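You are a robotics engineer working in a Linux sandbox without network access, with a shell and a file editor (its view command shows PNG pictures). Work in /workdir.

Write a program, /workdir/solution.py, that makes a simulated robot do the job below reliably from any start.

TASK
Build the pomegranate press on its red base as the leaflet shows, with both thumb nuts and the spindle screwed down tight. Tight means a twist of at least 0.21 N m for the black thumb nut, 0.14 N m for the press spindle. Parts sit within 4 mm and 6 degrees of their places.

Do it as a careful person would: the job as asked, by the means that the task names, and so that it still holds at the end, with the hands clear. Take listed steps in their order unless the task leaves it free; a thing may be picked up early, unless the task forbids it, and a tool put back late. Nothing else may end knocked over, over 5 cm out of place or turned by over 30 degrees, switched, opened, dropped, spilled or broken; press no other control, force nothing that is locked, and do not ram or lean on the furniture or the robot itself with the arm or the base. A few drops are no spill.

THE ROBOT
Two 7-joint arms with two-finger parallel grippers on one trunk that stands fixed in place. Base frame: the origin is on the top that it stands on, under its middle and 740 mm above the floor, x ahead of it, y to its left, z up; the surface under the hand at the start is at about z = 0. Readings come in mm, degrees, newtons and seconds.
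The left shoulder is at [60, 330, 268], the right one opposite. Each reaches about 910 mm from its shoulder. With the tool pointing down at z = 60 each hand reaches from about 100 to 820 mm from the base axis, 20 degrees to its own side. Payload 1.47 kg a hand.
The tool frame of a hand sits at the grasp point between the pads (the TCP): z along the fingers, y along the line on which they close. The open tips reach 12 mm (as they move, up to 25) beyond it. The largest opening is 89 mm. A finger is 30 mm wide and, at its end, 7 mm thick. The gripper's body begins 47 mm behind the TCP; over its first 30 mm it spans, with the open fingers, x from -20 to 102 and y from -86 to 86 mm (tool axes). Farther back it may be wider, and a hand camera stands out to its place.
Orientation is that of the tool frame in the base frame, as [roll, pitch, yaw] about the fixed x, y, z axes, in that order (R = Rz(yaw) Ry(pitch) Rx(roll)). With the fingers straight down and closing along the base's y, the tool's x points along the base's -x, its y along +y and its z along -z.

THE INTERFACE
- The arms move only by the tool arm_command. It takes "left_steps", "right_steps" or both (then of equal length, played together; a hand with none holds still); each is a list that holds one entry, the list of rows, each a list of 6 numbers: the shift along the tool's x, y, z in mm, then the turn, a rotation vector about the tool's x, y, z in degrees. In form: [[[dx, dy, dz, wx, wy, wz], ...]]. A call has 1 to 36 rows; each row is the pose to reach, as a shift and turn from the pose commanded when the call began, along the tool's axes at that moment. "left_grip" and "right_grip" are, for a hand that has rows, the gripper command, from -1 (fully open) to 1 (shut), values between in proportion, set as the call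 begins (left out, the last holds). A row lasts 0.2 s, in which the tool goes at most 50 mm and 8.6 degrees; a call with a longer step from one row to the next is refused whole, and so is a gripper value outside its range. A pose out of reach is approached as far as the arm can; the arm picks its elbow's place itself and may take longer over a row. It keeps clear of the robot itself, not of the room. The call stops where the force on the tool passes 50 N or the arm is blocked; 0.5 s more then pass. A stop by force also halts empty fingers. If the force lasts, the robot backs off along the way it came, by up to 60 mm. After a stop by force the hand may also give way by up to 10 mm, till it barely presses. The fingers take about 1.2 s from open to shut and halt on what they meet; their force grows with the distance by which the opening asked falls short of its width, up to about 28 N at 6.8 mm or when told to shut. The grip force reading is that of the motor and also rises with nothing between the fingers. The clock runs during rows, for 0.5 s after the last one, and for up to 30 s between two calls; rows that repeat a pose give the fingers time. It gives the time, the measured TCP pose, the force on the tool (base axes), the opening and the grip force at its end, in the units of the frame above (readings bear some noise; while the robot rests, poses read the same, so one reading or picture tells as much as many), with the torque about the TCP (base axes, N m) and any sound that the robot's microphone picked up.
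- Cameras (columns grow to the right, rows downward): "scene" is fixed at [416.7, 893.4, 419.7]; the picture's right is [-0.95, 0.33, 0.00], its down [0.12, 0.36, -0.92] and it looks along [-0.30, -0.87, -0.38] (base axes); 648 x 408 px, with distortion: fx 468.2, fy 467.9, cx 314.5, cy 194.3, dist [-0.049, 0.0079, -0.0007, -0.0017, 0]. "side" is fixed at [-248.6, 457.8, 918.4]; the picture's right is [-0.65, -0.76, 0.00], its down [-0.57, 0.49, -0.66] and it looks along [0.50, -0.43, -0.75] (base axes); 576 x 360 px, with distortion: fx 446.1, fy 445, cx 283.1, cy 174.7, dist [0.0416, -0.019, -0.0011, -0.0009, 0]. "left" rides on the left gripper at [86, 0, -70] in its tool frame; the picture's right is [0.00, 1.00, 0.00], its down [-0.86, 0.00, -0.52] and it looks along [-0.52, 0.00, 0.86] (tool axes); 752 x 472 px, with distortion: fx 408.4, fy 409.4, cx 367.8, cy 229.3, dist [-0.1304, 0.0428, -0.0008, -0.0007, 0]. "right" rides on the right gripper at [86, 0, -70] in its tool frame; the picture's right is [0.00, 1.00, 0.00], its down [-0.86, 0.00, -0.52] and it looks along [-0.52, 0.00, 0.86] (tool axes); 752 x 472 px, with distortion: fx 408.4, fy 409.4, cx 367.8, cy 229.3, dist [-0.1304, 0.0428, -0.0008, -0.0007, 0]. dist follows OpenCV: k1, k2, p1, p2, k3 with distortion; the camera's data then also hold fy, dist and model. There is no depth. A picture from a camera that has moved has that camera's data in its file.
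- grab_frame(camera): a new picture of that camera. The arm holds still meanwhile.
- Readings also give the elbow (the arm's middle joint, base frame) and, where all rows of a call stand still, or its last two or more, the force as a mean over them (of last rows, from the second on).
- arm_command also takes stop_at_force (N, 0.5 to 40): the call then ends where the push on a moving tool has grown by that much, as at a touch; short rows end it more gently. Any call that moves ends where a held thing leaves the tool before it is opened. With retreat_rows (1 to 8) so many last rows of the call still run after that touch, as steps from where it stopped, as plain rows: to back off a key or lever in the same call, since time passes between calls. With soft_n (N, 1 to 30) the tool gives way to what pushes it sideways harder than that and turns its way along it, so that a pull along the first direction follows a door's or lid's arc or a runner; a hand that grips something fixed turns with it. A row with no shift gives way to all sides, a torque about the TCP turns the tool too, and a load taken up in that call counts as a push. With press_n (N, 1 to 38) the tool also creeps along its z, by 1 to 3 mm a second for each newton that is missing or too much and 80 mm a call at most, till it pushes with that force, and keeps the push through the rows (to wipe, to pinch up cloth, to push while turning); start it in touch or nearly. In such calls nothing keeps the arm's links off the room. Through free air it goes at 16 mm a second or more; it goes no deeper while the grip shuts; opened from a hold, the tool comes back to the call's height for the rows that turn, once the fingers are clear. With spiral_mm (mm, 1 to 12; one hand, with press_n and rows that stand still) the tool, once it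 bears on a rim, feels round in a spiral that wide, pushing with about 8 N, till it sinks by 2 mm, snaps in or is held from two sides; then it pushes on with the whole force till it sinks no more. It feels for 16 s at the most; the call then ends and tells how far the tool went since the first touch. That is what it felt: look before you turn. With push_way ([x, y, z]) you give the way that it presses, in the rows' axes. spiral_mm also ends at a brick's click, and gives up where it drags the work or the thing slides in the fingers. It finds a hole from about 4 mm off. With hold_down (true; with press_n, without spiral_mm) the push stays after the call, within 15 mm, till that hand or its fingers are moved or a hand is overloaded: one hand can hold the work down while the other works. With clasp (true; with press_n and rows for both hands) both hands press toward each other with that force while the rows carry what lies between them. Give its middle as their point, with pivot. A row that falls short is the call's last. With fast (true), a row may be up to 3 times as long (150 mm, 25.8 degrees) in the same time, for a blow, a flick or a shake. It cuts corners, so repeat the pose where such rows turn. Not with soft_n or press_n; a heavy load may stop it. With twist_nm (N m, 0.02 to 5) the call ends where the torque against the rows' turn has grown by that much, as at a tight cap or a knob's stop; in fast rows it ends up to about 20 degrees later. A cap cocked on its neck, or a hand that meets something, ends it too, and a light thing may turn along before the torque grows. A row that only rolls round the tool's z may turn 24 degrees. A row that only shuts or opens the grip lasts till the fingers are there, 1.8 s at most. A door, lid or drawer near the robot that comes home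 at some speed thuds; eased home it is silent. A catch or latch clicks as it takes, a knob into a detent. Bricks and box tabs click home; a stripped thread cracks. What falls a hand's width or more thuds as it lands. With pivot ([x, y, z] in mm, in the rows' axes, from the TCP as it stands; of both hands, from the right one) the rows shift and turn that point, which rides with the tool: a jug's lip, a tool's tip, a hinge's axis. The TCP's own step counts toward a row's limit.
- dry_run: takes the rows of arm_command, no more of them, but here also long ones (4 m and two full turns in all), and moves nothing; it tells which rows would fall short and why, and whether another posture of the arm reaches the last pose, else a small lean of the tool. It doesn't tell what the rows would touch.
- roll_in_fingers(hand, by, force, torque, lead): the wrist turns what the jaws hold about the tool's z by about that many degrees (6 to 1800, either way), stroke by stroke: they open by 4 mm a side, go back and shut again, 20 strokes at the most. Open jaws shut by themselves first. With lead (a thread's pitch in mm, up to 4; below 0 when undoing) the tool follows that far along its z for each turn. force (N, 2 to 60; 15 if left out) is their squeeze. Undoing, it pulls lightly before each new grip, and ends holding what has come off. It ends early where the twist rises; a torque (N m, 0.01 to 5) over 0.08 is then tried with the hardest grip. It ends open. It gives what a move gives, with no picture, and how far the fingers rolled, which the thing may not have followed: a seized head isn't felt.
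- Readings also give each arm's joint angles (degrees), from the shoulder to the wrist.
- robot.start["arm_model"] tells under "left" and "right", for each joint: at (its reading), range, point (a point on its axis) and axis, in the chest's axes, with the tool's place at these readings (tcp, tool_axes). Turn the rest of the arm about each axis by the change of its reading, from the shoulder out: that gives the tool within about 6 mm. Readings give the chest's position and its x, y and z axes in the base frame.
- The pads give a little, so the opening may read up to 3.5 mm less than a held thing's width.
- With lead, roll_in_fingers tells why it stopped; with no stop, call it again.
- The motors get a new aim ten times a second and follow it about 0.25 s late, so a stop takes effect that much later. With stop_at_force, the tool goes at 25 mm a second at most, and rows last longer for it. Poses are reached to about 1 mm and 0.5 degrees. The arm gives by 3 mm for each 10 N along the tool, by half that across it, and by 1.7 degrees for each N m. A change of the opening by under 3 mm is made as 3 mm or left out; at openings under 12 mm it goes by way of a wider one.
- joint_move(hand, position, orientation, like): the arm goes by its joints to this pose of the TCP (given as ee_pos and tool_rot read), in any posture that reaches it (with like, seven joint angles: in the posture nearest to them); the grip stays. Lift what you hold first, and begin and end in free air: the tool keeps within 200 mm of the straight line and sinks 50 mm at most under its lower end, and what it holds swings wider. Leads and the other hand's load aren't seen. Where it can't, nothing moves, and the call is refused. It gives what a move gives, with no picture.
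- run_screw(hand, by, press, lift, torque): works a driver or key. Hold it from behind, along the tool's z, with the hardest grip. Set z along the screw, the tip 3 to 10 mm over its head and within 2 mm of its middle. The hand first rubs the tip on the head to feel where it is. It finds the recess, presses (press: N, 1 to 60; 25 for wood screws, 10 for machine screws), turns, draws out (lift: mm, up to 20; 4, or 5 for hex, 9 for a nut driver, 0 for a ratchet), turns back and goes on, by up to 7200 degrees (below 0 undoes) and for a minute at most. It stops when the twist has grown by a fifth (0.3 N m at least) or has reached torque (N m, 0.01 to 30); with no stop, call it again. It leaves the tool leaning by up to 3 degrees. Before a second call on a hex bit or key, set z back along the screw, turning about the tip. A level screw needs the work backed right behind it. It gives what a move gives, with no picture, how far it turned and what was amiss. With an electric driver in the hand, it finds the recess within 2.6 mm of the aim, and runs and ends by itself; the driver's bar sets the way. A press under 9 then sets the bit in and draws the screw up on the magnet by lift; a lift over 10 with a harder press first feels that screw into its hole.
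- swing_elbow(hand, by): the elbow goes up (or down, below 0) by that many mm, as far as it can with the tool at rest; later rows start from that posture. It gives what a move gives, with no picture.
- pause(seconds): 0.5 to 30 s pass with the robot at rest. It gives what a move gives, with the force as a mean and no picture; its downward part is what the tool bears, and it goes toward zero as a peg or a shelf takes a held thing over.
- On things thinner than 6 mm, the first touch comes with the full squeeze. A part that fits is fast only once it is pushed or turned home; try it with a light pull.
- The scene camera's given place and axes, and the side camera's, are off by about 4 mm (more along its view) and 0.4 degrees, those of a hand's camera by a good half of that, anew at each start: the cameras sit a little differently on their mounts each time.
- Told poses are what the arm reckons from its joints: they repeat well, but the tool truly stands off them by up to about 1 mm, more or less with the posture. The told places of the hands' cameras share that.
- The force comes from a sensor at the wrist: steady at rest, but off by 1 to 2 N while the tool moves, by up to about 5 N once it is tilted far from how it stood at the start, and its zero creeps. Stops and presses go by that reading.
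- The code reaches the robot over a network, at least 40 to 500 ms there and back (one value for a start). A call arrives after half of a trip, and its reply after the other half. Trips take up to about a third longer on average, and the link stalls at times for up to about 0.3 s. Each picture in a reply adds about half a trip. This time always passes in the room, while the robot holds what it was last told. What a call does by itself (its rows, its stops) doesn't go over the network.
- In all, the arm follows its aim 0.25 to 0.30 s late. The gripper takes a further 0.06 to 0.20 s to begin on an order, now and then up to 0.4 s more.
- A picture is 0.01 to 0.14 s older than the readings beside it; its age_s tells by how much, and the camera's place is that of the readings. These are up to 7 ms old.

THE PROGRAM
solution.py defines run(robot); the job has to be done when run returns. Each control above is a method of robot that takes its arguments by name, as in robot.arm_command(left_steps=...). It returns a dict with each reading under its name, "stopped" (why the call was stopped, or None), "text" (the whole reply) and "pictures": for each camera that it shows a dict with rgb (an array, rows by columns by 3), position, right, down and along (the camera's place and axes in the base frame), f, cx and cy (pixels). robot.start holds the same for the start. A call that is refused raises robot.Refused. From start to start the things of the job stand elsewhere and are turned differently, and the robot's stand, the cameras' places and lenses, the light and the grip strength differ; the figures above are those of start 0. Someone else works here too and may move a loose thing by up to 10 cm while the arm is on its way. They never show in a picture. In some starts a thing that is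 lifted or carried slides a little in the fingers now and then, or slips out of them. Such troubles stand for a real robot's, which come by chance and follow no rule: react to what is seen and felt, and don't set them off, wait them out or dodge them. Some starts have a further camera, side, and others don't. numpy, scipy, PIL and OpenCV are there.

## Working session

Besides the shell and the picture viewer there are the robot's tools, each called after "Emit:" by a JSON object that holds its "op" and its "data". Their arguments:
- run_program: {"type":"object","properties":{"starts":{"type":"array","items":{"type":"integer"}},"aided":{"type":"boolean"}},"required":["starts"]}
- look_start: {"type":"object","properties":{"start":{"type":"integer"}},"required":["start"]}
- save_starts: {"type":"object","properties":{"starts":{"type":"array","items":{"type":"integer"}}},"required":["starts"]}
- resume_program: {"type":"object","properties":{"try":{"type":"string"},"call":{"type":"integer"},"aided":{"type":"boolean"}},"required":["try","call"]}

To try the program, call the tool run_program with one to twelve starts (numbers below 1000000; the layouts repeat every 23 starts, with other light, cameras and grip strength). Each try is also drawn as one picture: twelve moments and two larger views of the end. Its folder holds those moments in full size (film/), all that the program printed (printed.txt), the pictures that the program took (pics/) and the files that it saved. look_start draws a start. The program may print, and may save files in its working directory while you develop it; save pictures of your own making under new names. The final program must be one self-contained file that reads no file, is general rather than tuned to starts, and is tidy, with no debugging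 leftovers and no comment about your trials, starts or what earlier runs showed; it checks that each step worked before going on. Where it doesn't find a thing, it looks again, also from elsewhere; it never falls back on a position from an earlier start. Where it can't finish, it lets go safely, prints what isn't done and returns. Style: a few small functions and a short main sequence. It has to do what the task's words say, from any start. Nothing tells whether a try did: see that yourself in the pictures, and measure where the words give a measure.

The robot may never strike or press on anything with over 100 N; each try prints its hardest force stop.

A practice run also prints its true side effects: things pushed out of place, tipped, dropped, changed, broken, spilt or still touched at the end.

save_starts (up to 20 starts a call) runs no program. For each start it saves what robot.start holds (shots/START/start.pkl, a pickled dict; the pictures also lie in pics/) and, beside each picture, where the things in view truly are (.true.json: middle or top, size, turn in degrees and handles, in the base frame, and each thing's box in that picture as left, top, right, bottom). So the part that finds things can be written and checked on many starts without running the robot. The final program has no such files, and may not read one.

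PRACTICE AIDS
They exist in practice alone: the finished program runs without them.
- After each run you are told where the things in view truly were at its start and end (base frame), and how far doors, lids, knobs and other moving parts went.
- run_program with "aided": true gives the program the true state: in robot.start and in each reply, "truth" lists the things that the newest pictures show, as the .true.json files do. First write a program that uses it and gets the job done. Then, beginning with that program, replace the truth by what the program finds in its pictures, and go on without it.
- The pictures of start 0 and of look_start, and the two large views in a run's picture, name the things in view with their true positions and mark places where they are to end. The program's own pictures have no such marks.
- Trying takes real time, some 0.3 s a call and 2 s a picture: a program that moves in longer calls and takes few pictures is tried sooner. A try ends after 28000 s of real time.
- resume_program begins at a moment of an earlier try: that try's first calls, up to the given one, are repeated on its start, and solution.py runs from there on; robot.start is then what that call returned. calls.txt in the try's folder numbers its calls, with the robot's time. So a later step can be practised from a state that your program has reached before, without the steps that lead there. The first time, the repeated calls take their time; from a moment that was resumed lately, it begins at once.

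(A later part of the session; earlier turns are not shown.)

Emit:
{"op": "run_program", "data": {"starts": [0,2,5,9], "aided": true}}

```text
start 0: the program ran to its end; ended at 1593 s after 645 calls; force stops 0; side effects: none; picture: runs/026_start0/film.png
truly, at the start (base frame, mm): red press base middle [236.0, 93.0, 97.0], turned -89.0 degrees; steel juice beaker middle [129.0, -240.0, 26.0], turned -178.0 degrees; black spacer middle [403.0, -221.0, 42.0], turned 173.0 degrees; brass spacer middle [390.0, -326.0, 48.0], turned 173.0 degrees; black spacer middle [396.0, -274.0, 42.0], turned 173.0 degrees; brass spacer middle [383.0, -379.0, 48.0], turned 173.0 degrees; funnel bridge middle [242.0, 378.0, 18.0], turned 21.0 degrees; white drip spout middle [301.0, -229.0, 34.0], turned 173.0 degrees; seed basket middle [125.0, 38.0, 25.0], turned -168.0 degrees; wooden plunger middle [118.0, 176.0, 17.0], turned -153.0 degrees; red crossbar middle [273.0, 298.0, 21.0], turned 21.0 degrees; black thumb nut middle [362.0, 210.0, 9.0], turned 151.0 degrees; black thumb nut middle [361.0, 15.0, 9.0], turned 180.0 degrees; press spindle middle [287.0, -343.0, 46.0], turned -97.0 degrees; leaflet middle [519.0, 84.0, 133.0], turned -87.0 degrees; bar rest middle [257.0, 340.0, 7.0], turned 21.0 degrees
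truly, at the end (base frame, mm): red press base middle [236.0, 93.0, 97.0], turned -89.0 degrees; steel juice beaker middle [235.0, 92.0, 46.0], turned -82.0 degrees; black spacer middle [235.0, 171.0, 53.0], turned -32.0 degrees; brass spacer middle [563.0, -49.0, 10.0], turned 94.0 degrees; black spacer middle [397.0, -274.0, 42.0], turned 167.0 degrees; brass spacer middle [384.0, -379.0, 48.0], turned 173.0 degrees; funnel bridge middle [242.0, 378.0, 18.0], turned 21.0 degrees; white drip spout middle [301.0, -229.0, 34.0], turned 173.0 degrees; seed basket middle [125.0, 38.0, 25.0], turned -168.0 degrees; wooden plunger middle [118.0, 176.0, 17.0], turned -153.0 degrees; red crossbar middle [273.0, 298.0, 21.0], turned 21.0 degrees; black thumb nut middle [356.0, 182.0, 9.0], turned 179.0 degrees; black thumb nut middle [361.0, 15.0, 9.0], turned 180.0 degrees; press spindle middle [287.0, -343.0, 46.0], turned -97.0 degrees; press parts board middle [333.0, -293.0, 20.0], turned -97.0 degrees; rock salt jar middle [270.0, 595.0, 74.0], turned 180.0 degrees
DROP thumb nut
thumb nut: carrying it was stopped
thumb nut ready
DROP juice beaker
juice beaker: carrying it was stopped
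juice beaker in place
DROP black spacer
black spacer: carrying it was stopped
black spacer: the left arm did not get where it was sent
black spacer: the right arm did not get where it was sent
black spacer: the right arm did not get where it was sent
black spacer: the right arm did not get where it was sent
black spacer: the right arm did not get where it was sent
black spacer: the right arm did not get where it was sent
black spacer: it is not where it was
black spacer in place
DROP brass spacer
brass spacer: carrying it was stopped
brass spacer ready

start 2: the program ran to its end; ended at 1441 s after 573 calls; force stops 0; side effects: none; picture: runs/026_start2/film.png
truly, at the start (base frame, mm): red press base middle [245.0, 104.0, 97.0], turned -84.0 degrees; steel juice beaker middle [64.0, -200.0, 26.0], turned -162.0 degrees; black spacer middle [365.0, -216.0, 42.0], turned 176.0 degrees; brass spacer middle [359.0, -322.0, 48.0], turned 176.0 degrees; black spacer middle [362.0, -269.0, 42.0], turned 176.0 degrees; brass spacer middle [355.0, -375.0, 48.0], turned 176.0 degrees; funnel bridge middle [258.0, 395.0, 18.0], turned 16.0 degrees; white drip spout middle [264.0, -230.0, 34.0], turned 176.0 degrees; seed basket middle [102.0, 57.0, 25.0], turned 177.0 degrees; wooden plunger middle [125.0, 138.0, 17.0], turned 152.0 degrees; red crossbar middle [281.0, 313.0, 21.0], turned 16.0 degrees; black thumb nut middle [355.0, 148.0, 9.0], turned 169.0 degrees; black thumb nut middle [359.0, 96.0, 9.0], turned -167.0 degrees; press spindle middle [257.0, -344.0, 46.0], turned -94.0 degrees; leaflet middle [512.0, 80.0, 133.0], turned -93.0 degrees; bar rest middle [269.0, 357.0, 7.0], turned 16.0 degrees
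truly, at the end (base frame, mm): red press base middle [245.0, 104.0, 97.0], turned -84.0 degrees; steel juice beaker middle [245.0, 105.0, 46.0], turned -122.0 degrees; black spacer middle [237.0, 182.0, 53.0], turned 9.0 degrees; brass spacer middle [359.0, -322.0, 48.0], turned -140.0 degrees; black spacer middle [362.0, -269.0, 42.0], turned 176.0 degrees; brass spacer middle [355.0, -375.0, 48.0], turned 176.0 degrees; funnel bridge middle [258.0, 395.0, 18.0], turned 16.0 degrees; white drip spout middle [264.0, -230.0, 34.0], turned 176.0 degrees; seed basket middle [102.0, 57.0, 25.0], turned 177.0 degrees; wooden plunger middle [125.0, 138.0, 17.0], turned 152.0 degrees; red crossbar middle [281.0, 313.0, 21.0], turned 16.0 degrees; black thumb nut middle [272.0, 178.0, 29.0], turned -83.0 degrees; black thumb nut middle [359.0, 96.0, 9.0], turned -167.0 degrees; press spindle middle [257.0, -344.0, 46.0], turned -94.0 degrees; press parts board middle [300.0, -292.0, 20.0], turned -94.0 degrees; rock salt jar middle [270.0, 595.0, 74.0], turned 180.0 degrees
DROP thumb nut
thumb nut: carrying it was stopped
thumb nut ready
DROP juice beaker
juice beaker: carrying it was stopped
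juice beaker: carrying it was stopped
juice beaker in place
DROP black spacer
black spacer: carrying it was stopped
black spacer: the left arm did not get where it was sent
black spacer: the right arm did not get where it was sent
black spacer: the right arm did not get where it was sent
black spacer: the right arm did not get where it was sent
black spacer in place
DROP brass spacer
brass spacer: carrying it was stopped
brass spacer ready

start 5: the program ran to its end; ended at 2735 s after 1038 calls; force stops 1, the hardest at 50 N; side effects: none; picture: runs/026_start5/film.png
truly, at the start (base frame, mm): red press base middle [244.0, 113.0, 97.0], turned -95.0 degrees; steel juice beaker middle [157.0, -233.0, 26.0], turned -149.0 degrees; black spacer middle [372.0, -208.0, 42.0], turned -178.0 degrees; brass spacer middle [376.0, -314.0, 48.0], turned -178.0 degrees; black spacer middle [374.0, -261.0, 42.0], turned -178.0 degrees; brass spacer middle [379.0, -367.0, 48.0], turned -178.0 degrees; funnel bridge middle [245.0, 371.0, 18.0], turned 2.0 degrees; white drip spout middle [273.0, -232.0, 34.0], turned -178.0 degrees; seed basket middle [119.0, 65.0, 25.0], turned 171.0 degrees; wooden plunger middle [115.0, 166.0, 17.0], turned 154.0 degrees; red crossbar middle [248.0, 286.0, 21.0], turned 2.0 degrees; black thumb nut middle [380.0, 235.0, 9.0], turned -169.0 degrees; black thumb nut middle [344.0, 176.0, 9.0], turned -179.0 degrees; press spindle middle [278.0, -347.0, 46.0], turned -88.0 degrees; leaflet middle [517.0, 147.0, 133.0], turned -92.0 degrees; steel mill crown middle [365.0, 500.0, 25.0], turned -180.0 degrees
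truly, at the end (base frame, mm): red press base middle [244.0, 113.0, 97.0], turned -95.0 degrees; steel juice beaker middle [244.0, 114.0, 46.0], turned -178.0 degrees; black spacer middle [251.0, 192.0, 53.0], turned 169.0 degrees; brass spacer middle [360.0, 39.0, 39.0], turned -179.0 degrees; black spacer middle [374.0, -261.0, 42.0], turned -177.0 degrees; brass spacer middle [379.0, -367.0, 48.0], turned -177.0 degrees; funnel bridge middle [245.0, 371.0, 18.0], turned 2.0 degrees; white drip spout middle [273.0, -232.0, 34.0], turned -177.0 degrees; seed basket middle [119.0, 65.0, 25.0], turned 171.0 degrees; wooden plunger middle [115.0, 166.0, 17.0], turned 154.0 degrees; red crossbar middle [248.0, 286.0, 21.0], turned 2.0 degrees; black thumb nut middle [380.0, 235.0, 9.0], turned -169.0 degrees; black thumb nut middle [240.0, -80.0, 9.0], turned 15.0 degrees; press spindle middle [278.0, -347.0, 46.0], turned -87.0 degrees; leaflet middle [519.0, 147.0, 133.0], turned -92.0 degrees; press parts board middle [315.0, -290.0, 20.0], turned -87.0 degrees
DROP thumb nut
thumb nut: carrying it was stopped
thumb nut: it is not where it was
thumb nut: the left arm did not get where it was sent
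thumb nut: it is not where it was
thumb nut FAILED
juice beaker: it is not where it was
DROP juice beaker
juice beaker: carrying it was stopped
juice beaker in place
DROP black spacer
black spacer: carrying it was stopped
black spacer in place
DROP brass spacer
brass spacer: carrying it was stopped
brass spacer: the left arm did not get where it was sent
brass spacer ready

start 9: the program ran to its end; ended at 2293 s after 916 calls; force stops 1, the hardest at 50 N; side effects: none; picture: runs/026_start9/film.png
truly, at the start (base frame, mm): red press base middle [241.0, 117.0, 97.0], turned -88.0 degrees; steel juice beaker middle [155.0, -258.0, 26.0], turned -165.0 degrees; black spacer middle [367.0, -192.0, 42.0], turned 180.0 degrees; brass spacer middle [366.0, -298.0, 48.0], turned 180.0 degrees; black spacer middle [367.0, -245.0, 42.0], turned 180.0 degrees; brass spacer middle [366.0, -351.0, 48.0], turned 180.0 degrees; funnel bridge middle [222.0, 404.0, 18.0], turned 11.0 degrees; white drip spout middle [267.0, -211.0, 34.0], turned 180.0 degrees; seed basket middle [85.0, 64.0, 25.0], turned 166.0 degrees; wooden plunger middle [126.0, 197.0, 17.0], turned -153.0 degrees; red crossbar middle [238.0, 320.0, 21.0], turned 11.0 degrees; black thumb nut middle [357.0, 225.0, 9.0], turned 171.0 degrees; black thumb nut middle [358.0, 172.0, 9.0], turned -179.0 degrees; press spindle middle [266.0, -326.0, 46.0], turned -90.0 degrees; leaflet middle [513.0, 95.0, 133.0], turned -90.0 degrees; bar rest middle [229.0, 365.0, 7.0], turned 11.0 degrees
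truly, at the end (base frame, mm): red press base middle [241.0, 117.0, 97.0], turned -88.0 degrees; steel juice beaker middle [241.0, 117.0, 46.0], turned -79.0 degrees; black spacer middle [238.0, 195.0, 53.0], turned 104.0 degrees; brass spacer middle [281.0, -79.0, 39.0], turned -67.0 degrees; black spacer middle [362.0, -245.0, 42.0], turned 179.0 degrees; brass spacer middle [360.0, -351.0, 48.0], turned 179.0 degrees; funnel bridge middle [222.0, 404.0, 18.0], turned 11.0 degrees; white drip spout middle [262.0, -210.0, 34.0], turned 179.0 degrees; seed basket middle [85.0, 64.0, 25.0], turned 166.0 degrees; wooden plunger middle [126.0, 197.0, 17.0], turned -153.0 degrees; red crossbar middle [238.0, 320.0, 21.0], turned 11.0 degrees; black thumb nut middle [357.0, 225.0, 9.0], turned 171.0 degrees; black thumb nut middle [159.0, -119.0, 9.0], turned -24.0 degrees; press spindle middle [260.0, -325.0, 46.0], turned -91.0 degrees; rock salt jar middle [270.0, 595.0, 74.0], turned 180.0 degrees; press parts board middle [301.0, -271.0, 20.0], turned -91.0 degrees
thumb nut: it is not where it was
DROP thumb nut
thumb nut: carrying it was stopped
thumb nut ready
DROP juice beaker
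juice beaker: carrying it was stopped
juice beaker in place
DROP black spacer
black spacer: carrying it was stopped
black spacer: the right arm did not get where it was sent
black spacer: something is in the way of the hand
black spacer: something is in the way of the hand
black spacer in place
DROP brass spacer
brass spacer: carrying it was stopped
brass spacer: it is not where it was
brass spacer: it is not where it was
brass spacer: the left arm did not get where it was sent
brass spacer ready
```

```bash
cd /workdir; for s in 0 2 5 9; do echo "--- $s"; grep -E '#####|^==|fit examine|cpu' runs/026_start$s/trace.txt | cut -c1-220; done
```

```text
--- 0
==  thumb nut left grasp yaw 180 lean 0 goal yaw 180
##### DROP thumb nut 0.06 [343.9 178.6 229.8]
##### thumb nut: carrying it was stopped 191
    fit examine<<genexpr> thumb nut q=0.85 [356.1 182.7   0.7] yaw 0.0 tilt 0.0 moved [1.1 2.7 0.7] [ 0. -0.  0.] true-> [-0.1 -0.7 -0.4] tilt 0 yaw 179.0
==  thumb nut left grasp yaw 90 lean 6 goal yaw -90 STRAY from [356.1 182.7   9.4] tilt 0 hand 6 -> [234.5 170.5 186. ] tilt 0 hand 6 pad [ 0.  0. 14.]
##### thumb nut ready 379
==  juice beaker right grasp yaw 80 lean 30 goal yaw 10
##### DROP juice beaker 0.09 [ 192.9 -135.8  230.1]
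##### juice beaker: carrying it was stopped 440
    fit examine<<genexpr> juice beaker q=0.67 [ 200.9 -199.1    0.4] yaw -0.0 tilt 0.0 moved [5.9 5.9 0.4] [-0. -0. -0.] true-> [ 0.1  0.1 -0.4] tilt 0 yaw -123.0
==  juice beaker right grasp yaw -40 lean 30 goal yaw 130 STRAY from [ 200.9 -199.1   26.4] tilt 0 hand 30 -> [236.   92.7  20. ] tilt 0 hand 30 pad [ 0.  0. 36.]
##### juice beaker in place 678
==  black spacer right grasp yaw 130 lean 38 goal yaw 120
##### DROP black spacer 0.28 [384.3 -61.2 230.6]
##### black spacer: carrying it was stopped 708
    fit examine<<genexpr> black spacer q=0.88 [385.8 -83.8  10.4] yaw 81.2 tilt 90.0 moved [ -4.2 -33.8  10.4] [-62.8  73.2  62.8] true-> [ 0.2  0.3 -0.4] tilt 90 yaw -9.0
==  black spacer left grasp yaw 0 lean 130 goal yaw 109 RIGHTING from [390.8 -51.3  10.4] tilt 90 hand 40 -> [240.  -80.   70.8] tilt 180 hand 50 pad [-8.   0.  27.8]
    fit examine<fit_part black spacer q=0.96 [245.  -79.5   0.5] yaw 0.0 tilt 0.1 moved [  4.9   1.2 -65. ] [-31.  177.1  -0.4] true-> [ 0.1  0.5 -0.4] tilt 180 yaw -3.0
==  black spacer left grasp yaw -170 lean 38 goal yaw 60 STRAY from [244.9 -79.5  33.4] tilt 0 hand 38 -> [235.2 170.3  20. ] tilt 0 hand 38 pad [ 0.  0. 54.]
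##### black spacer: the left arm did not get where it was sent 980
##### black spacer: the right arm did not get where it was sent 989
##### black spacer: the right arm did not get where it was sent 997
##### black spacer: the right arm did not get where it was sent 1005
##### black spacer: the right arm did not get where it was sent 1012
    fit examine<<genexpr> black spacer q=0.45 [350.  182.4   4.5] yaw 131.9 tilt 22.1 moved [-5.   2.4  4.5] [ 25.3 -11.4 130. ] true-> [-113.2 -252.2   -2. ] tilt 180 yaw -3.0
    fit examine<<genexpr> black spacer q=0.45 [106.4 302.9  17.7] yaw 156.0 tilt 15.1 moved [ 11.4 -17.1  17.7] [ 20.5  -4.1 154.8] true-> [ 130.8 -378.6  -16.5] tilt 180 yaw -3.0
    fit examine<<genexpr> black spacer q=0.50 [-29.  -17.7  20. ] yaw 171.9 tilt 61.8 moved [-59.  -12.7  20. ] [ 88.5  -3.4 147.4] true-> [245.2 -57.8  -2.5] tilt 180 yaw -3.0
==  black spacer right grasp yaw -15 lean 120 goal yaw 54 RIGHTING from [ -0.2 -21.2  35.5] tilt 62 hand 61 -> [ 160.  -200.    70.8] tilt 180 hand 60 pad [0.  0.  7.3]
##### black spacer: the right arm did not get where it was sent 1275
    fit examine<<genexpr> black spacer q=0.48 [349.7 178.    4.5] yaw -131.5 tilt 24.1 moved [-5.3 -2.   4.5] [ -27.   -13.6 -129.3] true-> [-113.2 -267.4   -1.5] tilt 180 yaw -3.0
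==  black spacer right grasp yaw -120 lean 38 goal yaw 10 STRAY from [358.2 188.4  34.5] tilt 24 hand 31 -> [234.4 170.4  19.9] tilt 0 hand 38 pad [ 0.  0. 54.]
##### black spacer: it is not where it was 1442
    fit examine<<genexpr> black spacer q=0.34 [356.3 195.8   5.7] yaw 86.6 tilt 90.0 moved [ 1.3 15.8  5.7] [ 66.8 -70.8  66.8] true-> [-109.4 -241.9   27.3] tilt 180 yaw -3.0
    fit examine<<genexpr> black spacer q=0.96 [244.6 -79.7   0.4] yaw 0.0 tilt 0.1 moved [4.6 0.3 0.4] [-0.   0.1  0. ] true-> [ 0.3  0.7 -0.3] tilt 180 yaw -3.0
==  black spacer right grasp yaw -170 lean 38 goal yaw 60 STRAY from [244.7 -79.7  33.3] tilt 0 hand 38 -> [234.7 170.2  19.9] tilt 0 hand 38 pad [ 0.  0. 54.]
##### black spacer in place 1726
==  brass spacer right grasp yaw -70 lean 0 goal yaw -80
##### DROP brass spacer 0.15 [ 422.1 -186.7  229.3]
##### brass spacer: carrying it was stopped 1764
    fit examine<<genexpr> brass spacer q=0.36 [321.9 114.1  26.6] yaw 92.7 tilt 90.0 moved [-33.1 -65.9  26.6] [-71.3  68.   71.3] true-> [ 242.9 -202.   -16.6] tilt 90 yaw 94.0
==  brass spacer right grasp yaw -10 lean 0 goal yaw -140
##### brass spacer ready 1927
cpu 631.905103111
--- 2
==  thumb nut left grasp yaw -50 lean 0 goal yaw 40
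##### DROP thumb nut 0.57 [267.5 169.1 229. ]
##### thumb nut: carrying it was stopped 209
    fit examine<<genexpr> thumb nut q=0.83 [283.4 165.2  20.2] yaw -0.0 tilt 0.0 moved [-1.6  0.2 20.2] [ 0.  0. -0.] true-> [ 1.6 -0.2  0.2] tilt 0 yaw -99.0
==  thumb nut left grasp yaw 120 lean 6 goal yaw -120 STRAY from [283.4 165.2  28.8] tilt 0 hand 6 -> [236.2 181.9 186. ] tilt 0 hand 6 pad [ 0.  0. 14.]
##### thumb nut ready 410
==  juice beaker right grasp yaw 150 lean 30 goal yaw -60
##### DROP juice beaker -0.21 [  65.2 -199.8  123.3]
##### juice beaker: carrying it was stopped 462
    fit examine<<genexpr> juice beaker q=0.69 [  50.8 -231.6    0.2] yaw 0.0 tilt 0.0 moved [20.8 18.4  0.2] [ 0. -0.  0.] true-> [ 0.2  0.6 -0.2] tilt 0 yaw -160.0
==  juice beaker right grasp yaw -100 lean 30 goal yaw -170 STRAY from [  50.8 -231.6   26.2] tilt 0 hand 30 -> [244.9 104.4  20. ] tilt 0 hand 30 pad [ 0.  0. 36.]
##### juice beaker: carrying it was stopped 669
    fit examine<<genexpr> juice beaker q=0.68 [ 107.8 -147.2   -0.5] yaw -0.0 tilt 0.0 moved [12.8  2.8 -0.5] [-0. -0. -0.] true-> [0.2 0.2 0.5] tilt 0 yaw -139.0
==  juice beaker right grasp yaw -10 lean 30 goal yaw 100 STRAY from [ 107.8 -147.2   25.5] tilt 0 hand 30 -> [245.3 104.4  20. ] tilt 0 hand 30 pad [ 0.  0. 36.]
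##### juice beaker in place 879
==  black spacer right grasp yaw 110 lean 38 goal yaw 140
##### DROP black spacer 0.49 [336.7  28.1 229.7]
##### black spacer: carrying it was stopped 913
    fit examine<<genexpr> black spacer q=0.89 [332.8 193.5   9.3] yaw -102.5 tilt 89.8 moved [ 7.8 33.5  9.3] [ 78.2  62.8 -78.5] true-> [ 1.3 -0.3  0.6] tilt 90 yaw -12.0
==  black spacer left grasp yaw -180 lean 130 goal yaw 104 RIGHTING from [325.7 161.3   9.4] tilt 90 hand 40 -> [240.  -80.   70.8] tilt 180 hand 50 pad [-12.   -0.    7.3]
    fit examine<fit_part black spacer q=0.80 [238.7 -80.4   0.1] yaw 0.0 tilt 0.0 moved [ -0.2   0.1 -65.8] [-31.4 177.    0.2] true-> [ 0.3  0.4 -0. ] tilt 180 yaw 43.0
==  black spacer left grasp yaw -160 lean 38 goal yaw 50 STRAY from [238.7 -80.4  33. ] tilt 0 hand 38 -> [235.9 181.5  20. ] tilt 0 hand 38 pad [ 0.  0. 54.]
##### black spacer: the left arm did not get where it was sent 1217
##### black spacer: the right arm did not get where it was sent 1224
##### black spacer: the right arm did not get where it was sent 1230
##### black spacer: the right arm did not get where it was sent 1237
    fit examine<<genexpr> black spacer q=0.43 [261.3 184.5  17.6] yaw 132.0 tilt 26.4 moved [-8.7  4.5 17.6] [ 30.3 -13.4 129.2] true-> [ -32.2 -253.6  -14. ] tilt 180 yaw 43.0
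    fit examine<<genexpr> black spacer q=0.97 [239.2 -80.5  -0. ] yaw 0.0 tilt 0.1 moved [ 4.2  4.5 -0. ] [-0.1  0.   0. ] true-> [-0.2  0.4  0.1] tilt 180 yaw 43.0
==  black spacer right grasp yaw -160 lean 38 goal yaw 50 STRAY from [239.2 -80.4  32.9] tilt 0 hand 38 -> [236.7 181.9  20. ] tilt 0 hand 38 pad [ 0.  0. 54.]
##### black spacer in place 1517
==  brass spacer right grasp yaw -70 lean 0 goal yaw -80
##### DROP brass spacer -0.25 [ 358.7 -321.9  106.6]
##### brass spacer: carrying it was stopped 1550
==  brass spacer right grasp yaw -120 lean 0 goal yaw -30
##### brass spacer ready 1678
cpu 489.33612583999997
--- 5
==  thumb nut left grasp yaw 0 lean 0 goal yaw 10
##### DROP thumb nut 0.38 [289.1 181.1 229.1]
##### thumb nut: carrying it was stopped 201
    fit examine<<genexpr> thumb nut q=0.69 [314.6 177.8  12.3] yaw -5.5 tilt 90.0 moved [-10.4  -2.2  12.3] [ 4.3 89.9 -4.3] true-> [-0.2  0.   2.7] tilt 90 yaw -96.0
==  thumb nut right grasp yaw 180 lean 90 goal yaw 155 RIGHTING from [323.2 177.   12.3] tilt 90 hand 0 -> [235.7 -87.5  20.1] tilt 90 hand 0 pad [ 0.   0.  16.8]
##### thumb nut: it is not where it was 390
    fit examine<<genexpr> thumb nut q=0.67 [314.8 177.6  12.6] yaw -5.8 tilt 90.0 moved [-5.2 -2.4 12.6] [ 4.5 89.9 -4.5] true-> [-0.4  0.2  2.4] tilt 90 yaw -96.0
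==  thumb nut left grasp yaw 180 lean 90 goal yaw -105 RIGHTING from [323.4 176.8  12.6] tilt 90 hand 0 -> [288.1 -83.   20.1] tilt 90 hand 0 pad [ 0.   0.  16.8]
    fit examine<fit_part thumb nut q=0.51 [272.  -72.5  13.7] yaw 155.3 tilt 90.5 moved [-15.1   9.8  -0.5] [  0.1 179.9   7.2] true-> [-0.9  0.1  1.4] tilt 90 yaw 70.0
==  thumb nut left grasp yaw 0 lean 60 goal yaw 135 RIGHTING from [279.9 -76.1  13.6] tilt 90 hand 30 -> [240. -80.   5.] tilt 0 hand 60 pad [ 4.   0.  16.8]
##### thumb nut: the left arm did not get where it was sent 707
    fit examine<<genexpr> thumb nut q=0.52 [271.6 -73.1  14.1] yaw -22.2 tilt 90.0 moved [-8.4  1.9 14.1] [ 17.4  88.8 -17.4] true-> [-0.6  0.3  0.9] tilt 90 yaw 70.0
==  thumb nut left grasp yaw 180 lean 60 goal yaw -45 RIGHTING from [279.6 -76.3  14.1] tilt 90 hand 30 -> [240. -80.   5.] tilt 0 hand 60 pad [-4.   0.  16.8]
    fit examine<fit_part thumb nut q=0.61 [237.4 -79.   17.1] yaw -139.9 tilt 179.8 moved [-1.3 -0.2  9.2] [  0. 180.   0.] true-> [ 0.5 -0.   0.5] tilt 180 yaw -11.0
==  thumb nut right grasp yaw -105 lean 130 goal yaw 116 RIGHTING from [237.5 -79.    8.5] tilt 180 hand 50 -> [248.1 -77.   20.1] tilt 90 hand 40 pad [ 0.  0. -4.]
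    fit examine<fit_part thumb nut q=0.54 [231.8 -84.2  14.7] yaw 18.7 tilt 89.8 moved [-16.9  -6.4  -3. ] [ -0.  177.8  -0.9] true-> [ 1.  -0.5  0.3] tilt 90 yaw -71.0
==  thumb nut right grasp yaw 105 lean 50 goal yaw -30 RIGHTING from [240.  -81.5  14.7] tilt 90 hand 40 -> [240. -80.   5.] tilt 0 hand 50 pad [-1.   3.9 16.8]
##### thumb nut: it is not where it was 1125
    fit examine<<genexpr> thumb nut q=0.59 [233.1 -84.3  12. ] yaw 16.0 tilt 90.0 moved [-6.9 -4.3 12. ] [-12.5  89.4  12.5] true-> [-0.4 -0.1  3. ] tilt 90 yaw -71.0
==  thumb nut left grasp yaw 0 lean 40 goal yaw -25 RIGHTING from [241.4 -81.9  12. ] tilt 90 hand 50 -> [280. -80.   5.] tilt 0 hand 40 pad [-8.   0.  13.4]
    fit examine<fit_part thumb nut q=0.60 [278.9 -78.8  16.9] yaw -120.0 tilt 179.9 moved [-0.2  0.8 11.8] [ -0. 180.  -0.] 
==  thumb nut right grasp yaw -90 lean 130 goal yaw -22 RIGHTING from [278.9 -78.8   8.3] tilt 180 hand 50 -> [206.6 -85.6  20.1] tilt 90 hand 40 pad [ 0.  0. -4.]
    fit examine<fit_part thumb nut q=0.57 [205.7 -85.9  13.9] yaw 137.6 tilt 90.0 moved [-1.8  0.4 -3.9] [ 0.  -0.6  0. ] true-> [0.8 0.3 1.1] tilt 90 yaw -130.0
==  thumb nut right grasp yaw 90 lean 60 goal yaw 125 RIGHTING from [199.2 -80.3  13.9] tilt 90 hand 30 -> [240. -80.   5.] tilt 0 hand 60 pad [ 0.   4.  16.8]
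    fit examine<fit_part thumb nut q=0.62 [240.  -79.9  -1.1] yaw -0.0 tilt 0.0 moved [-0.3 -0.3 -4.2] [ -0.1   0.1 -29.9] true-> [-0.  -0.1  1.5] tilt 0 yaw 15.0
##### thumb nut FAILED 1716
==  juice beaker right grasp yaw 110 lean 30 goal yaw 160
##### juice beaker: it is not where it was 1737
    fit examine<<genexpr> juice beaker q=0.50 [ 126.5 -142.1   -0.9] yaw -0.0 tilt 0.0 moved [11.5  2.9 -0.9] [-0. -0. -0.] true-> [0.5 0.1 0.9] tilt 0 yaw -148.0
==  juice beaker right grasp yaw -10 lean 30 goal yaw -80 STRAY from [ 126.5 -142.1   25.1] tilt 0 hand 30 -> [244.7 113.1  20. ] tilt 0 hand 30 pad [ 0.  0. 36.]
##### DROP juice beaker 0.49 [190.2   5.4 229.8]
##### juice beaker: carrying it was stopped 1913
    fit examine<<genexpr> juice beaker q=0.69 [356.6 -25.2  26.2] yaw 110.8 tilt 90.0 moved [  6.6 -30.2  26.2] [-84.3  58.2  84.3] true-> [-0.3  0.9  1.8] tilt 90 yaw 20.0
==  juice beaker right grasp yaw 15 lean 40 goal yaw 60 RIGHTING from [347.3  -0.9  26.2] tilt 90 hand 52 -> [ 160. -160.    5.] tilt 0 hand 40 pad [-3.9 -1.  22.8]
    fit examine<fit_part juice beaker q=0.58 [ 159.6 -159.9   -1.4] yaw -35.8 tilt 0.3 moved [ 0.2  1.2 -0.6] [ 0.   0.  -0.7] true-> [ 0.2 -1.   1.4] tilt 0 yaw -69.0
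==  juice beaker right grasp yaw -40 lean 30 goal yaw -50 STRAY from [ 159.8 -160.    24.6] tilt 0 hand 30 -> [244.  112.6  20. ] tilt 0 hand 30 pad [ 0.  0. 36.]
##### juice beaker in place 2469
==  black spacer right grasp yaw 110 lean 38 goal yaw 140
##### DROP black spacer 0.38 [359.1  -4.5 230. ]
##### black spacer: carrying it was stopped 2516
    fit examine<<genexpr> black spacer q=0.67 [ 427.  -132.3    9.1] yaw -53.2 tilt 89.6 moved [ 17.  -27.3   9.1] [-41.4 -82.5 -41.6] true-> [ 0.7 -0.1  0.6] tilt 90 yaw 37.0
==  black spacer right grasp yaw 0 lean 60 goal yaw 15 RIGHTING from [ 407.3 -105.9    9.4] tilt 90 hand 30 -> [360.  -0.   5.] tilt 0 hand 60 pad [ 8.  0. 38.]
    fit examine<fit_part black spacer q=0.68 [357.2  -1.1  -0.7] yaw 0.0 tilt 0.5 moved [-1.2 -0.8 -1.5] [-0.5  0.2 80. ] true-> [1.6 0.9 0.8] tilt 180 yaw -58.0
==  black spacer right grasp yaw -70 lean 38 goal yaw -40 STRAY from [357.4  -0.9  32.2] tilt 1 hand 38 -> [251.  190.1  20. ] tilt 0 hand 38 pad [ 0.  0. 54.]
##### black spacer in place 3052
==  brass spacer right grasp yaw -60 lean 0 goal yaw -90
##### DROP brass spacer 0.33 [416.2 -99.  229.5]
##### brass spacer: carrying it was stopped 3114
    fit examine<<genexpr> brass spacer q=0.48 [ 376.9 -234.5    9.8] yaw 40.3 tilt 90.0 moved [-33.1 -29.5   9.8] [-31.6  85.9  31.6] true-> [-1.6  0.2  6.2] tilt 90 yaw 132.0
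    fit examine<<genexpr> brass spacer q=0.55 [ 376.9 -234.9   10.5] yaw 40.5 tilt 90.0 moved [ 1.9  0.1 10.5] [-31.7  85.9  31.7] true-> [-1.6  0.6  5.5] tilt 90 yaw 132.0
==  brass spacer left grasp yaw -15 lean 60 goal yaw -150 RIGHTING from [ 406.6 -209.6   10.5] tilt 90 hand 33 -> [360.  40.   5.] tilt 0 hand 60 pad [-11.6   3.1  57. ]
##### brass spacer: the left arm did not get where it was sent 3501
    fit examine<<genexpr> brass spacer q=0.53 [358.1  39.6  -3. ] yaw -0.0 tilt 0.3 moved [-1.9 -0.4 -3. ] [0.2 0.2 0. ] 
==  brass spacer left grasp yaw -80 lean 0 goal yaw -70 STRAY from [358.2  39.4  36. ] tilt 0 hand 0 -> [252.1 190.5  94. ] tilt 0 hand 0 pad [ 0.  0. 66.]
##### brass spacer ready 3751
cpu 1034.125170927
--- 9
==  thumb nut left grasp yaw -130 lean 0 goal yaw 130
##### thumb nut: it is not where it was 168
    fit examine<<genexpr> thumb nut q=0.83 [368.5 111.2   1.6] yaw -0.0 tilt 0.0 moved [-1.5  1.2  1.6] [ 0.  0. -0.] true-> [ 0.5 -0.2 -1.2] tilt 0 yaw -168.0
==  thumb nut left grasp yaw 0 lean 0 goal yaw 0 STRAY from [368.5 111.2  10.2] tilt 0 hand 0 -> [238.1 194.3 186. ] tilt 0 hand 0 pad [ 0.  0. 14.]
##### DROP thumb nut -0.06 [369.2 111.7 200.1]
##### thumb nut: carrying it was stopped 349
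    fit examine<<genexpr> thumb nut q=0.73 [370.7  40.2  18.9] yaw -0.0 tilt 180.0 moved [ 0.7  0.2 18.9] [  -0. -180.   -0.] true-> [ 0.3  0.8 -1.3] tilt 180 yaw 162.0
==  thumb nut right grasp yaw -105 lean 130 goal yaw 108 RIGHTING from [370.7  40.2  10.3] tilt 180 hand 50 -> [ 168.1 -117.    20.1] tilt 90 hand 40 pad [ 0.   0.  -0.5]
    fit examine<fit_part thumb nut q=0.75 [ 166.7 -116.1   14.3] yaw -161.8 tilt 90.0 moved [-2.   0.8 -3.3] [   1.2   -1.7 -104.2] true-> [ 0.5 -0.2  0.7] tilt 90 yaw -72.0
==  thumb nut right grasp yaw 0 lean 40 goal yaw -72 RIGHTING from [ 158.5 -118.8   14.3] tilt 90 hand 50 -> [ 160. -120.    5.] tilt 0 hand 40 pad [-8.   0.  13.4]
    fit examine<fit_part thumb nut q=0.83 [ 159.3 -120.2   -0.1] yaw -0.0 tilt 0.2 moved [-0.4 -0.  -4.5] [ -0.4  -0.2 160. ] true-> [0.7 0.2 0.4] tilt 0 yaw -24.0
==  thumb nut right grasp yaw -70 lean 6 goal yaw 180 STRAY from [ 159.3 -120.2    8.6] tilt 0 hand 6 -> [238.3 194.4 186. ] tilt 0 hand 6 pad [ 0.  0. 14.]
##### thumb nut ready 746
==  juice beaker right grasp yaw 70 lean 30 goal yaw 20
##### DROP juice beaker -0.08 [ 155.4 -257.7  188.1]
##### juice beaker: carrying it was stopped 783
    fit examine<<genexpr> juice beaker q=0.32 [ 141.1 -106.    42.4] yaw 0.1 tilt 106.6 moved [-18.9  14.   42.4] [ -0.  106.6   0.1] true-> [-168.   -72.1   -7. ] tilt 90 yaw -94.0
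    fit examine<<genexpr> juice beaker q=0.68 [ -29.  -175.7   27.4] yaw -4.8 tilt 90.3 moved [-59.   -0.7  27.4] [ 3.7 90.2 -3.7] true-> [ 1.1 -0.1  0.7] tilt 90 yaw -94.0
==  juice beaker right grasp yaw -10 lean 30 goal yaw 100 STRAY from [  -3.1 -177.9   27.3] tilt 90 hand 61 -> [240.9 116.2  20. ] tilt 0 hand 30 pad [ 0.  0. 36.]
##### juice beaker in place 1057
==  black spacer right grasp yaw 110 lean 38 goal yaw 140
##### DROP black spacer 0.2 [366.  -65.5 230. ]
##### black spacer: carrying it was stopped 1086
    fit examine<<genexpr> black spacer q=0.35 [ 151.  -133.3    1.8] yaw -90.0 tilt 90.0 moved [ -9.  -13.3   1.8] [-69.3 -69.3 -69.3] true-> [ 216.  -144.6   40.2] tilt 0 yaw 180.0
    fit examine<<genexpr> black spacer q=0.78 [ 475.2 -151.2   10. ] yaw 157.0 tilt 90.0 moved [ 45.2 -16.2  10. ] [-114.6   23.3  114.6] true-> [0.1 0.3 0. ] tilt 90 yaw 67.0
==  black spacer right grasp yaw -180 lean 130 goal yaw 108 RIGHTING from [ 444.9 -138.3   10. ] tilt 90 hand 40 -> [ 160.  -120.    70.8] tilt 180 hand 50 pad [-12.   -0.    7.3]
##### black spacer: the right arm did not get where it was sent 1277
    fit examine<<genexpr> black spacer q=0.31 [ 158.4 -123.8    2.1] yaw -1.1 tilt 17.2 moved [-1.6 -3.8  2.1] [ -4.  -16.7  -0.5] true-> [ 218.  -123.5    8.5] tilt 0 yaw 180.0
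    fit examine<<genexpr> black spacer q=0.78 [ 475.1 -151.1   10.2] yaw 157.0 tilt 90.0 moved [ 45.1 -21.1  10.2] [-114.6   23.4  114.6] true-> [ 0.1  0.2 -0.2] tilt 90 yaw 67.0
==  black spacer left grasp yaw 165 lean 60 goal yaw -17 RIGHTING from [ 444.9 -138.2   10.2] tilt 90 hand 33 -> [280. -80.   5.] tilt 0 hand 60 pad [-11.6   3.1  38. ]
##### black spacer: something is in the way of the hand 1509
    fit examine<<genexpr> black spacer q=0.87 [ 475.1 -151.4   10.1] yaw 157.0 tilt 90.0 moved [ 40.1 -16.4  10.1] [-114.7   23.3  114.7] true-> [ 0.2  0.5 -0.1] tilt 90 yaw 67.0
==  black spacer right grasp yaw 0 lean 50 goal yaw -72 RIGHTING from [ 444.8 -138.5   10.1] tilt 90 hand 40 -> [ 160. -120.    5.] tilt 0 hand 50 pad [-12.   0.  38.]
##### black spacer: something is in the way of the hand 1688
    fit examine<<genexpr> black spacer q=0.87 [ 475.2 -151.2    9.6] yaw 157.0 tilt 89.5 moved [ 40.2 -16.2   9.6] [-114.1   23.2  115.1] true-> [0.1 0.3 0.1] tilt 90 yaw 67.0
==  black spacer right grasp yaw 180 lean 60 goal yaw -112 RIGHTING from [ 444.9 -138.3    9.9] tilt 90 hand 30 -> [200. -80.   5.] tilt 0 hand 60 pad [-8.   0.  58.5]
    fit examine<fit_part black spacer q=0.93 [199.4 -80.2  -0.4] yaw 160.0 tilt 0.1 moved [-0.  -0.4 -2.2] [0.1 0.1 0. ] true-> [0.6 0.1 0.5] tilt 180 yaw 93.0
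==  black spacer right grasp yaw -10 lean 38 goal yaw -100 STRAY from [199.4 -80.1  32.5] tilt 0 hand 38 -> [238.2 194.2  20. ] tilt 0 hand 38 pad [ 0.  0. 54.]
##### black spacer in place 1985
==  brass spacer right grasp yaw -60 lean 0 goal yaw -90
##### DROP brass spacer 0.09 [ 397.3 -212.9  229.2]
##### brass spacer: carrying it was stopped 2022
    fit examine<<genexpr> brass spacer q=0.52 [ 382.8 -274.8    4. ] yaw -79.7 tilt 89.9 moved [-7.2 30.2  4. ] [ 61.5  73.7 -61.6] true-> [ 2.2 -2.8 11.9] tilt 90 yaw -169.0
==  brass spacer right grasp yaw 0 lean 90 goal yaw -52 RIGHTING from [ 389.8 -313.2    4.1] tilt 90 hand 0 -> [189.9 -94.9  12.9] tilt 90 hand 0 pad [-8.  0. 45.]
##### brass spacer: it is not where it was 2234
    fit examine<<genexpr> brass spacer q=0.51 [ 396.7 -352.2    3.7] yaw -79.9 tilt 90.0 moved [  6.7 -47.2   3.7] [-61.8 -73.8 -61.8] true-> [ 2.1 -2.1 12.3] tilt 90 yaw -169.0
==  brass spacer right grasp yaw -180 lean 90 goal yaw 128 RIGHTING from [ 389.9 -313.9    3.7] tilt 90 hand 0 -> [189.9 -94.9  12.9] tilt 90 hand 0 pad [ 8.  0. 45.]
##### brass spacer: it is not where it was 2446
    fit examine<<genexpr> brass spacer q=0.69 [ 398.8 -354.5   15.9] yaw 100.7 tilt 90.0 moved [  8.8 -44.5  15.9] [-77.1  63.9  77.1] true-> [0.4 0.1 0.1] tilt 90 yaw -169.0
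==  brass spacer left grasp yaw -165 lean 60 goal yaw -47 RIGHTING from [ 391.6 -316.1   15.9] tilt 90 hand 33 -> [280. -80.   5.] tilt 0 hand 60 pad [-7.7 -2.1 33. ]
    fit examine<fit_part brass spacer q=0.86 [280.3 -79.2  -0.5] yaw -135.2 tilt 0.2 moved [-0.1  0.2 -0.9] [-0.  0. -0.] true-> [0.6 0.1 0.5] tilt 180 yaw -66.0
==  brass spacer left grasp yaw -10 lean 0 goal yaw -140 STRAY from [280.4 -79.1  38.5] tilt 0 hand 0 -> [238.9 194.8  94. ] tilt 0 hand 0 pad [ 0.  0. 66.]
##### brass spacer: the left arm did not get where it was sent 2878
    fit examine<<genexpr> brass spacer q=0.86 [280.3 -79.2  -0.2] yaw 0.0 tilt 0.1 moved [ 0.3  0.8 -0.2] [-0.1  0.1  0. ] true-> [0.7 0.2 0.2] tilt 180 yaw -66.0
==  brass spacer right grasp yaw -10 lean 0 goal yaw -140 STRAY from [280.3 -79.2  38.8] tilt 0 hand 0 -> [238.  194.3  94. ] tilt 0 hand 0 pad [ 0.  0. 66.]
##### brass spacer ready 3106
cpu 1042.6596209759998
```

```bash
cd /workdir; for s in 0 2 5 9; do echo "--- $s"; grep -B4 'did not get' runs/026_start$s/trace.txt | cut -c1-260 | head -24; done
```

```text
--- 0
['left hand out of reach, approached as far as the arm can: row 29 (row 29: the arm would meet the other arm; short by 21.0 mm and 0.0 degrees)']
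  swing<move_joints t=798.8 l [353.9  -5.  300.6] -172.9 w 88.4 F [1.6, 1.0, 2.3] M [-0.07, 0.27, -0.04] [94, -9, -43, 112, -6, 75, 61] OUT OF REACH
['left hand out of reach, approached as far as the arm can: row 29 (row 29: the arm would meet the other arm; short by 21.0 mm and 0.0 degrees)']
  joints jump<take t=798.8 l [353.9  -5.  300.6] -172.9 w 88.4 F [1.6, 1.0, 2.3] M [-0.07, 0.27, -0.04] [94, -9, -43, 112, -6, 75, 61] OUT OF REACH
##### black spacer: the left arm did not get where it was sent 980
--
['right hand out of reach, approached as far as the arm can: row 1 (row 1: the arm would meet the other arm; short by 20.0 mm and 7.0 degrees)']
  swing<move_joints t=802.2 r [240.6 -10.5 299.2] -90.4 w 88.4 F [-2.6, -0.8, -2.8] M [0.1, 0.02, -0.01] [61, -22, 0, 127, 0, 75, -29] OUT OF REACH
['right hand out of reach, approached as far as the arm can: row 1 (row 1: the arm would meet the other arm; short by 20.0 mm and 7.0 degrees)']
  joints jump<use t=802.2 r [240.6 -10.5 299.2] -90.4 w 88.4 F [-2.6, -0.8, -2.8] M [0.1, 0.02, -0.01] [61, -22, 0, 127, 0, 75, -29] OUT OF REACH
##### black spacer: the right arm did not get where it was sent 989
--
['right hand out of reach, approached as far as the arm can: row 1 (row 1: the arm would meet the other arm; short by 21.0 mm and 8.0 degrees)']
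  swing<move_joints t=805.3 r [240.6 -10.5 299.2] -90.5 w 88.4 F [-2.2, -0.4, -2.9] M [0.05, 0.08, 0.01] [61, -22, 0, 127, 0, 75, -29] OUT OF REACH
['right hand out of reach, approached as far as the arm can: row 1 (row 1: the arm would meet the other arm; short by 21.0 mm and 8.0 degrees)']
  joints jump<use t=805.3 r [240.6 -10.5 299.2] -90.5 w 88.4 F [-2.2, -0.4, -2.9] M [0.05, 0.08, 0.01] [61, -22, 0, 127, 0, 75, -29] OUT OF REACH
##### black spacer: the right arm did not get where it was sent 997
--
['right hand out of reach, approached as far as the arm can: row 1 (row 1: the arm would meet the other arm; short by 21.0 mm and 8.0 degrees)']
  swing<move_joints t=808.5 r [240.6 -10.5 299.2] -90.5 w 88.4 F [-2.2, -0.4, -2.9] M [0.05, 0.08, 0.0] [61, -22, 0, 127, 0, 75, -29] OUT OF REACH
['right hand out of reach, approached as far as the arm can: row 1 (row 1: the arm would meet the other arm; short by 21.0 mm and 8.0 degrees)']
  joints jump<use t=808.5 r [240.6 -10.5 299.2] -90.5 w 88.4 F [-2.2, -0.4, -2.9] M [0.05, 0.08, 0.0] [61, -22, 0, 127, 0, 75, -29] OUT OF REACH
##### black spacer: the right arm did not get where it was sent 1005
--
--- 2
['left hand out of reach, approached as far as the arm can: row 29 (row 29: the arm would meet the other arm; short by 34.0 mm and 1.0 degrees)']
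  swing<move_joints t=1006.8 l [357.    2.9 300.4] -164.2 w 88.9 F [0.5, 0.3, 1.8] M [-0.13, 0.14, 0.03] [51, -7, -3, 113, 0, 74, 64] OUT OF REACH
['left hand out of reach, approached as far as the arm can: row 29 (row 29: the arm would meet the other arm; short by 34.0 mm and 1.0 degrees)']
  joints jump<take t=1006.8 l [357.    2.9 300.4] -164.2 w 88.9 F [0.5, 0.3, 1.8] M [-0.13, 0.14, 0.03] [51, -7, -3, 113, 0, 74, 64] OUT OF REACH
##### black spacer: the left arm did not get where it was sent 1217
--
['right hand out of reach, approached as far as the arm can: row 1 (row 1: the arm would meet the other arm; short by 21.0 mm and 8.0 degrees)']
  swing<move_joints t=1011.2 r [239.  -10.  299.8] -90.2 w 88.9 F [-0.6, 0.2, -1.9] M [-0.03, 0.02, 0.03] [59, -22, 1, 127, 0, 75, -30] OUT OF REACH
['right hand out of reach, approached as far as the arm can: row 1 (row 1: the arm would meet the other arm; short by 21.0 mm and 8.0 degrees)']
  joints jump<use t=1011.2 r [239.  -10.  299.8] -90.2 w 88.9 F [-0.6, 0.2, -1.9] M [-0.03, 0.02, 0.03] [59, -22, 1, 127, 0, 75, -30] OUT OF REACH
##### black spacer: the right arm did not get where it was sent 1224
--
['right hand out of reach, approached as far as the arm can: row 1 (row 1: the arm would meet the other arm; short by 21.0 mm and 8.0 degrees)']
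  swing<move_joints t=1015.7 r [239.  -10.  299.8] -90.2 w 88.9 F [-0.5, 0.2, -1.9] M [-0.02, 0.05, 0.02] [59, -22, 1, 127, 0, 75, -30] OUT OF REACH
['right hand out of reach, approached as far as the arm can: row 1 (row 1: the arm would meet the other arm; short by 21.0 mm and 8.0 degrees)']
  joints jump<use t=1015.7 r [239.  -10.  299.8] -90.2 w 88.9 F [-0.5, 0.2, -1.9] M [-0.02, 0.05, 0.02] [59, -22, 1, 127, 0, 75, -30] OUT OF REACH
##### black spacer: the right arm did not get where it was sent 1230
--
['right hand out of reach, approached as far as the arm can: row 1 (row 1: the arm would meet the other arm; short by 21.0 mm and 8.0 degrees)']
  swing<move_joints t=1020.0 r [239.  -10.1 299.8] -90.2 w 88.9 F [-0.6, 0.2, -1.9] M [-0.03, 0.03, 0.02] [59, -22, 1, 127, 0, 75, -30] OUT OF REACH
['right hand out of reach, approached as far as the arm can: row 1 (row 1: the arm would meet the other arm; short by 21.0 mm and 8.0 degrees)']
  joints jump<use t=1020.0 r [239.  -10.1 299.8] -90.2 w 88.9 F [-0.6, 0.2, -1.9] M [-0.03, 0.03, 0.02] [59, -22, 1, 127, 0, 75, -30] OUT OF REACH
##### black spacer: the right arm did not get where it was sent 1237
--- 5
['left hand out of reach, approached as far as the arm can: row 30 (row 30: the arm would meet the other arm; short by 32.0 mm and 0.0 degrees)']
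  swing<move_joints t=528.5 l [400.3  12.1 294.9] 157.5 w 88.8 F [14.2, 6.7, -1.3] M [-0.4, 1.05, 0.1] [117, -7, -71, 108, -5, 75, 25] OUT OF REACH
['left hand out of reach, approached as far as the arm can: row 30 (row 30: the arm would meet the other arm; short by 32.0 mm and 0.0 degrees)']
  joints jump<take t=528.5 l [400.3  12.1 294.9] 157.5 w 88.8 F [14.2, 6.7, -1.3] M [-0.4, 1.05, 0.1] [117, -7, -71, 108, -5, 75, 25] OUT OF REACH
##### thumb nut: the left arm did not get where it was sent 707
--
  release<run t=2542.1 l [362.3  20.8  94.3] 100.0 w 25.9 F [-0.7, 0.2, -0.3] M [0.03, -0.07, -0.05] [65, 50, -11, 78, -15, 109, -23] 
  release<run t=2544.2 l [362.3  21.1 289.8] 100.1 w 25.9 F [-0.4, 0.1, -0.5] M [0.06, -0.05, -0.03] [66, 39, -11, 63, -22, 132, -33] 
  grip<release t=2546.2 l [362.2  21.1 290. ] 100.1 w 88.8 F [-0.2, 0.1, -0.3] M [0.03, -0.03, 0.0] [66, 39, -11, 63, -22, 132, -33] 
  joints jump<use t=2548.5 l [455.  247.6 272.3] 125.9 w 88.8 F [-0.4, 0.2, -0.3] M [0.01, -0.06, 0.01] [29, 26, -12, 80, -10, 120, -48] stopped (left hand): the force on the tool passed its limit at 50 N (the readings are from after the stop); the commanded p
##### brass spacer: the left arm did not get where it was sent 3501
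--- 9
  joints jump<look_at_press t=1022.3 r [241.3 116.6 299.5] 1.9 w 88.4 F [-0.3, 0.0, 0.1] M [0.02, -0.05, 0.01] [65, 4, 0, 100, 7, 80, -119] 
  look 98 look_at_press<inspect [241.1 116.4 299.4]
    fit check_press<inspect base q=0.84 [241.1 116.5   0. ] yaw -88.0 tilt 0.0 moved [ 0.4  0.2 -0. ] [-0.  -0.  -0.2] true-> [-0.1  0.5  1.5] tilt 0 yaw -88.0
  joints jump<take t=1025.5 r [ 465.9 -124.2  289.8] -20.7 w 88.4 F [-0.4, -0.1, 0.3] M [0.0, -0.09, -0.01] [14, 20, 2, 82, 21, 108, -142] stopped (right hand): the force on the tool passed its limit at 50 N (the readings are from after the stop); the commande
##### black spacer: the right arm did not get where it was sent 1277
--
['left hand out of reach, approached as far as the arm can: row 28 (row 28: the arm would meet the other arm; short by 11.0 mm and 1.0 degrees)']
  swing<move_joints t=2138.8 l [391.3  17.8 313.7] -152.1 w 88.9 F [-0.2, -0.9, -0.3] M [0.15, -0.01, 0.01] [30, -5, 13, 108, 1, 77, 70] OUT OF REACH
['left hand out of reach, approached as far as the arm can: row 28 (row 28: the arm would meet the other arm; short by 11.0 mm and 1.0 degrees)']
  joints jump<take t=2138.8 l [391.3  17.8 313.7] -152.1 w 88.9 F [-0.2, -0.9, -0.3] M [0.15, -0.01, 0.01] [30, -5, 13, 108, 1, 77, 70] OUT OF REACH
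##### brass spacer: the left arm did not get where it was sent 2878
```

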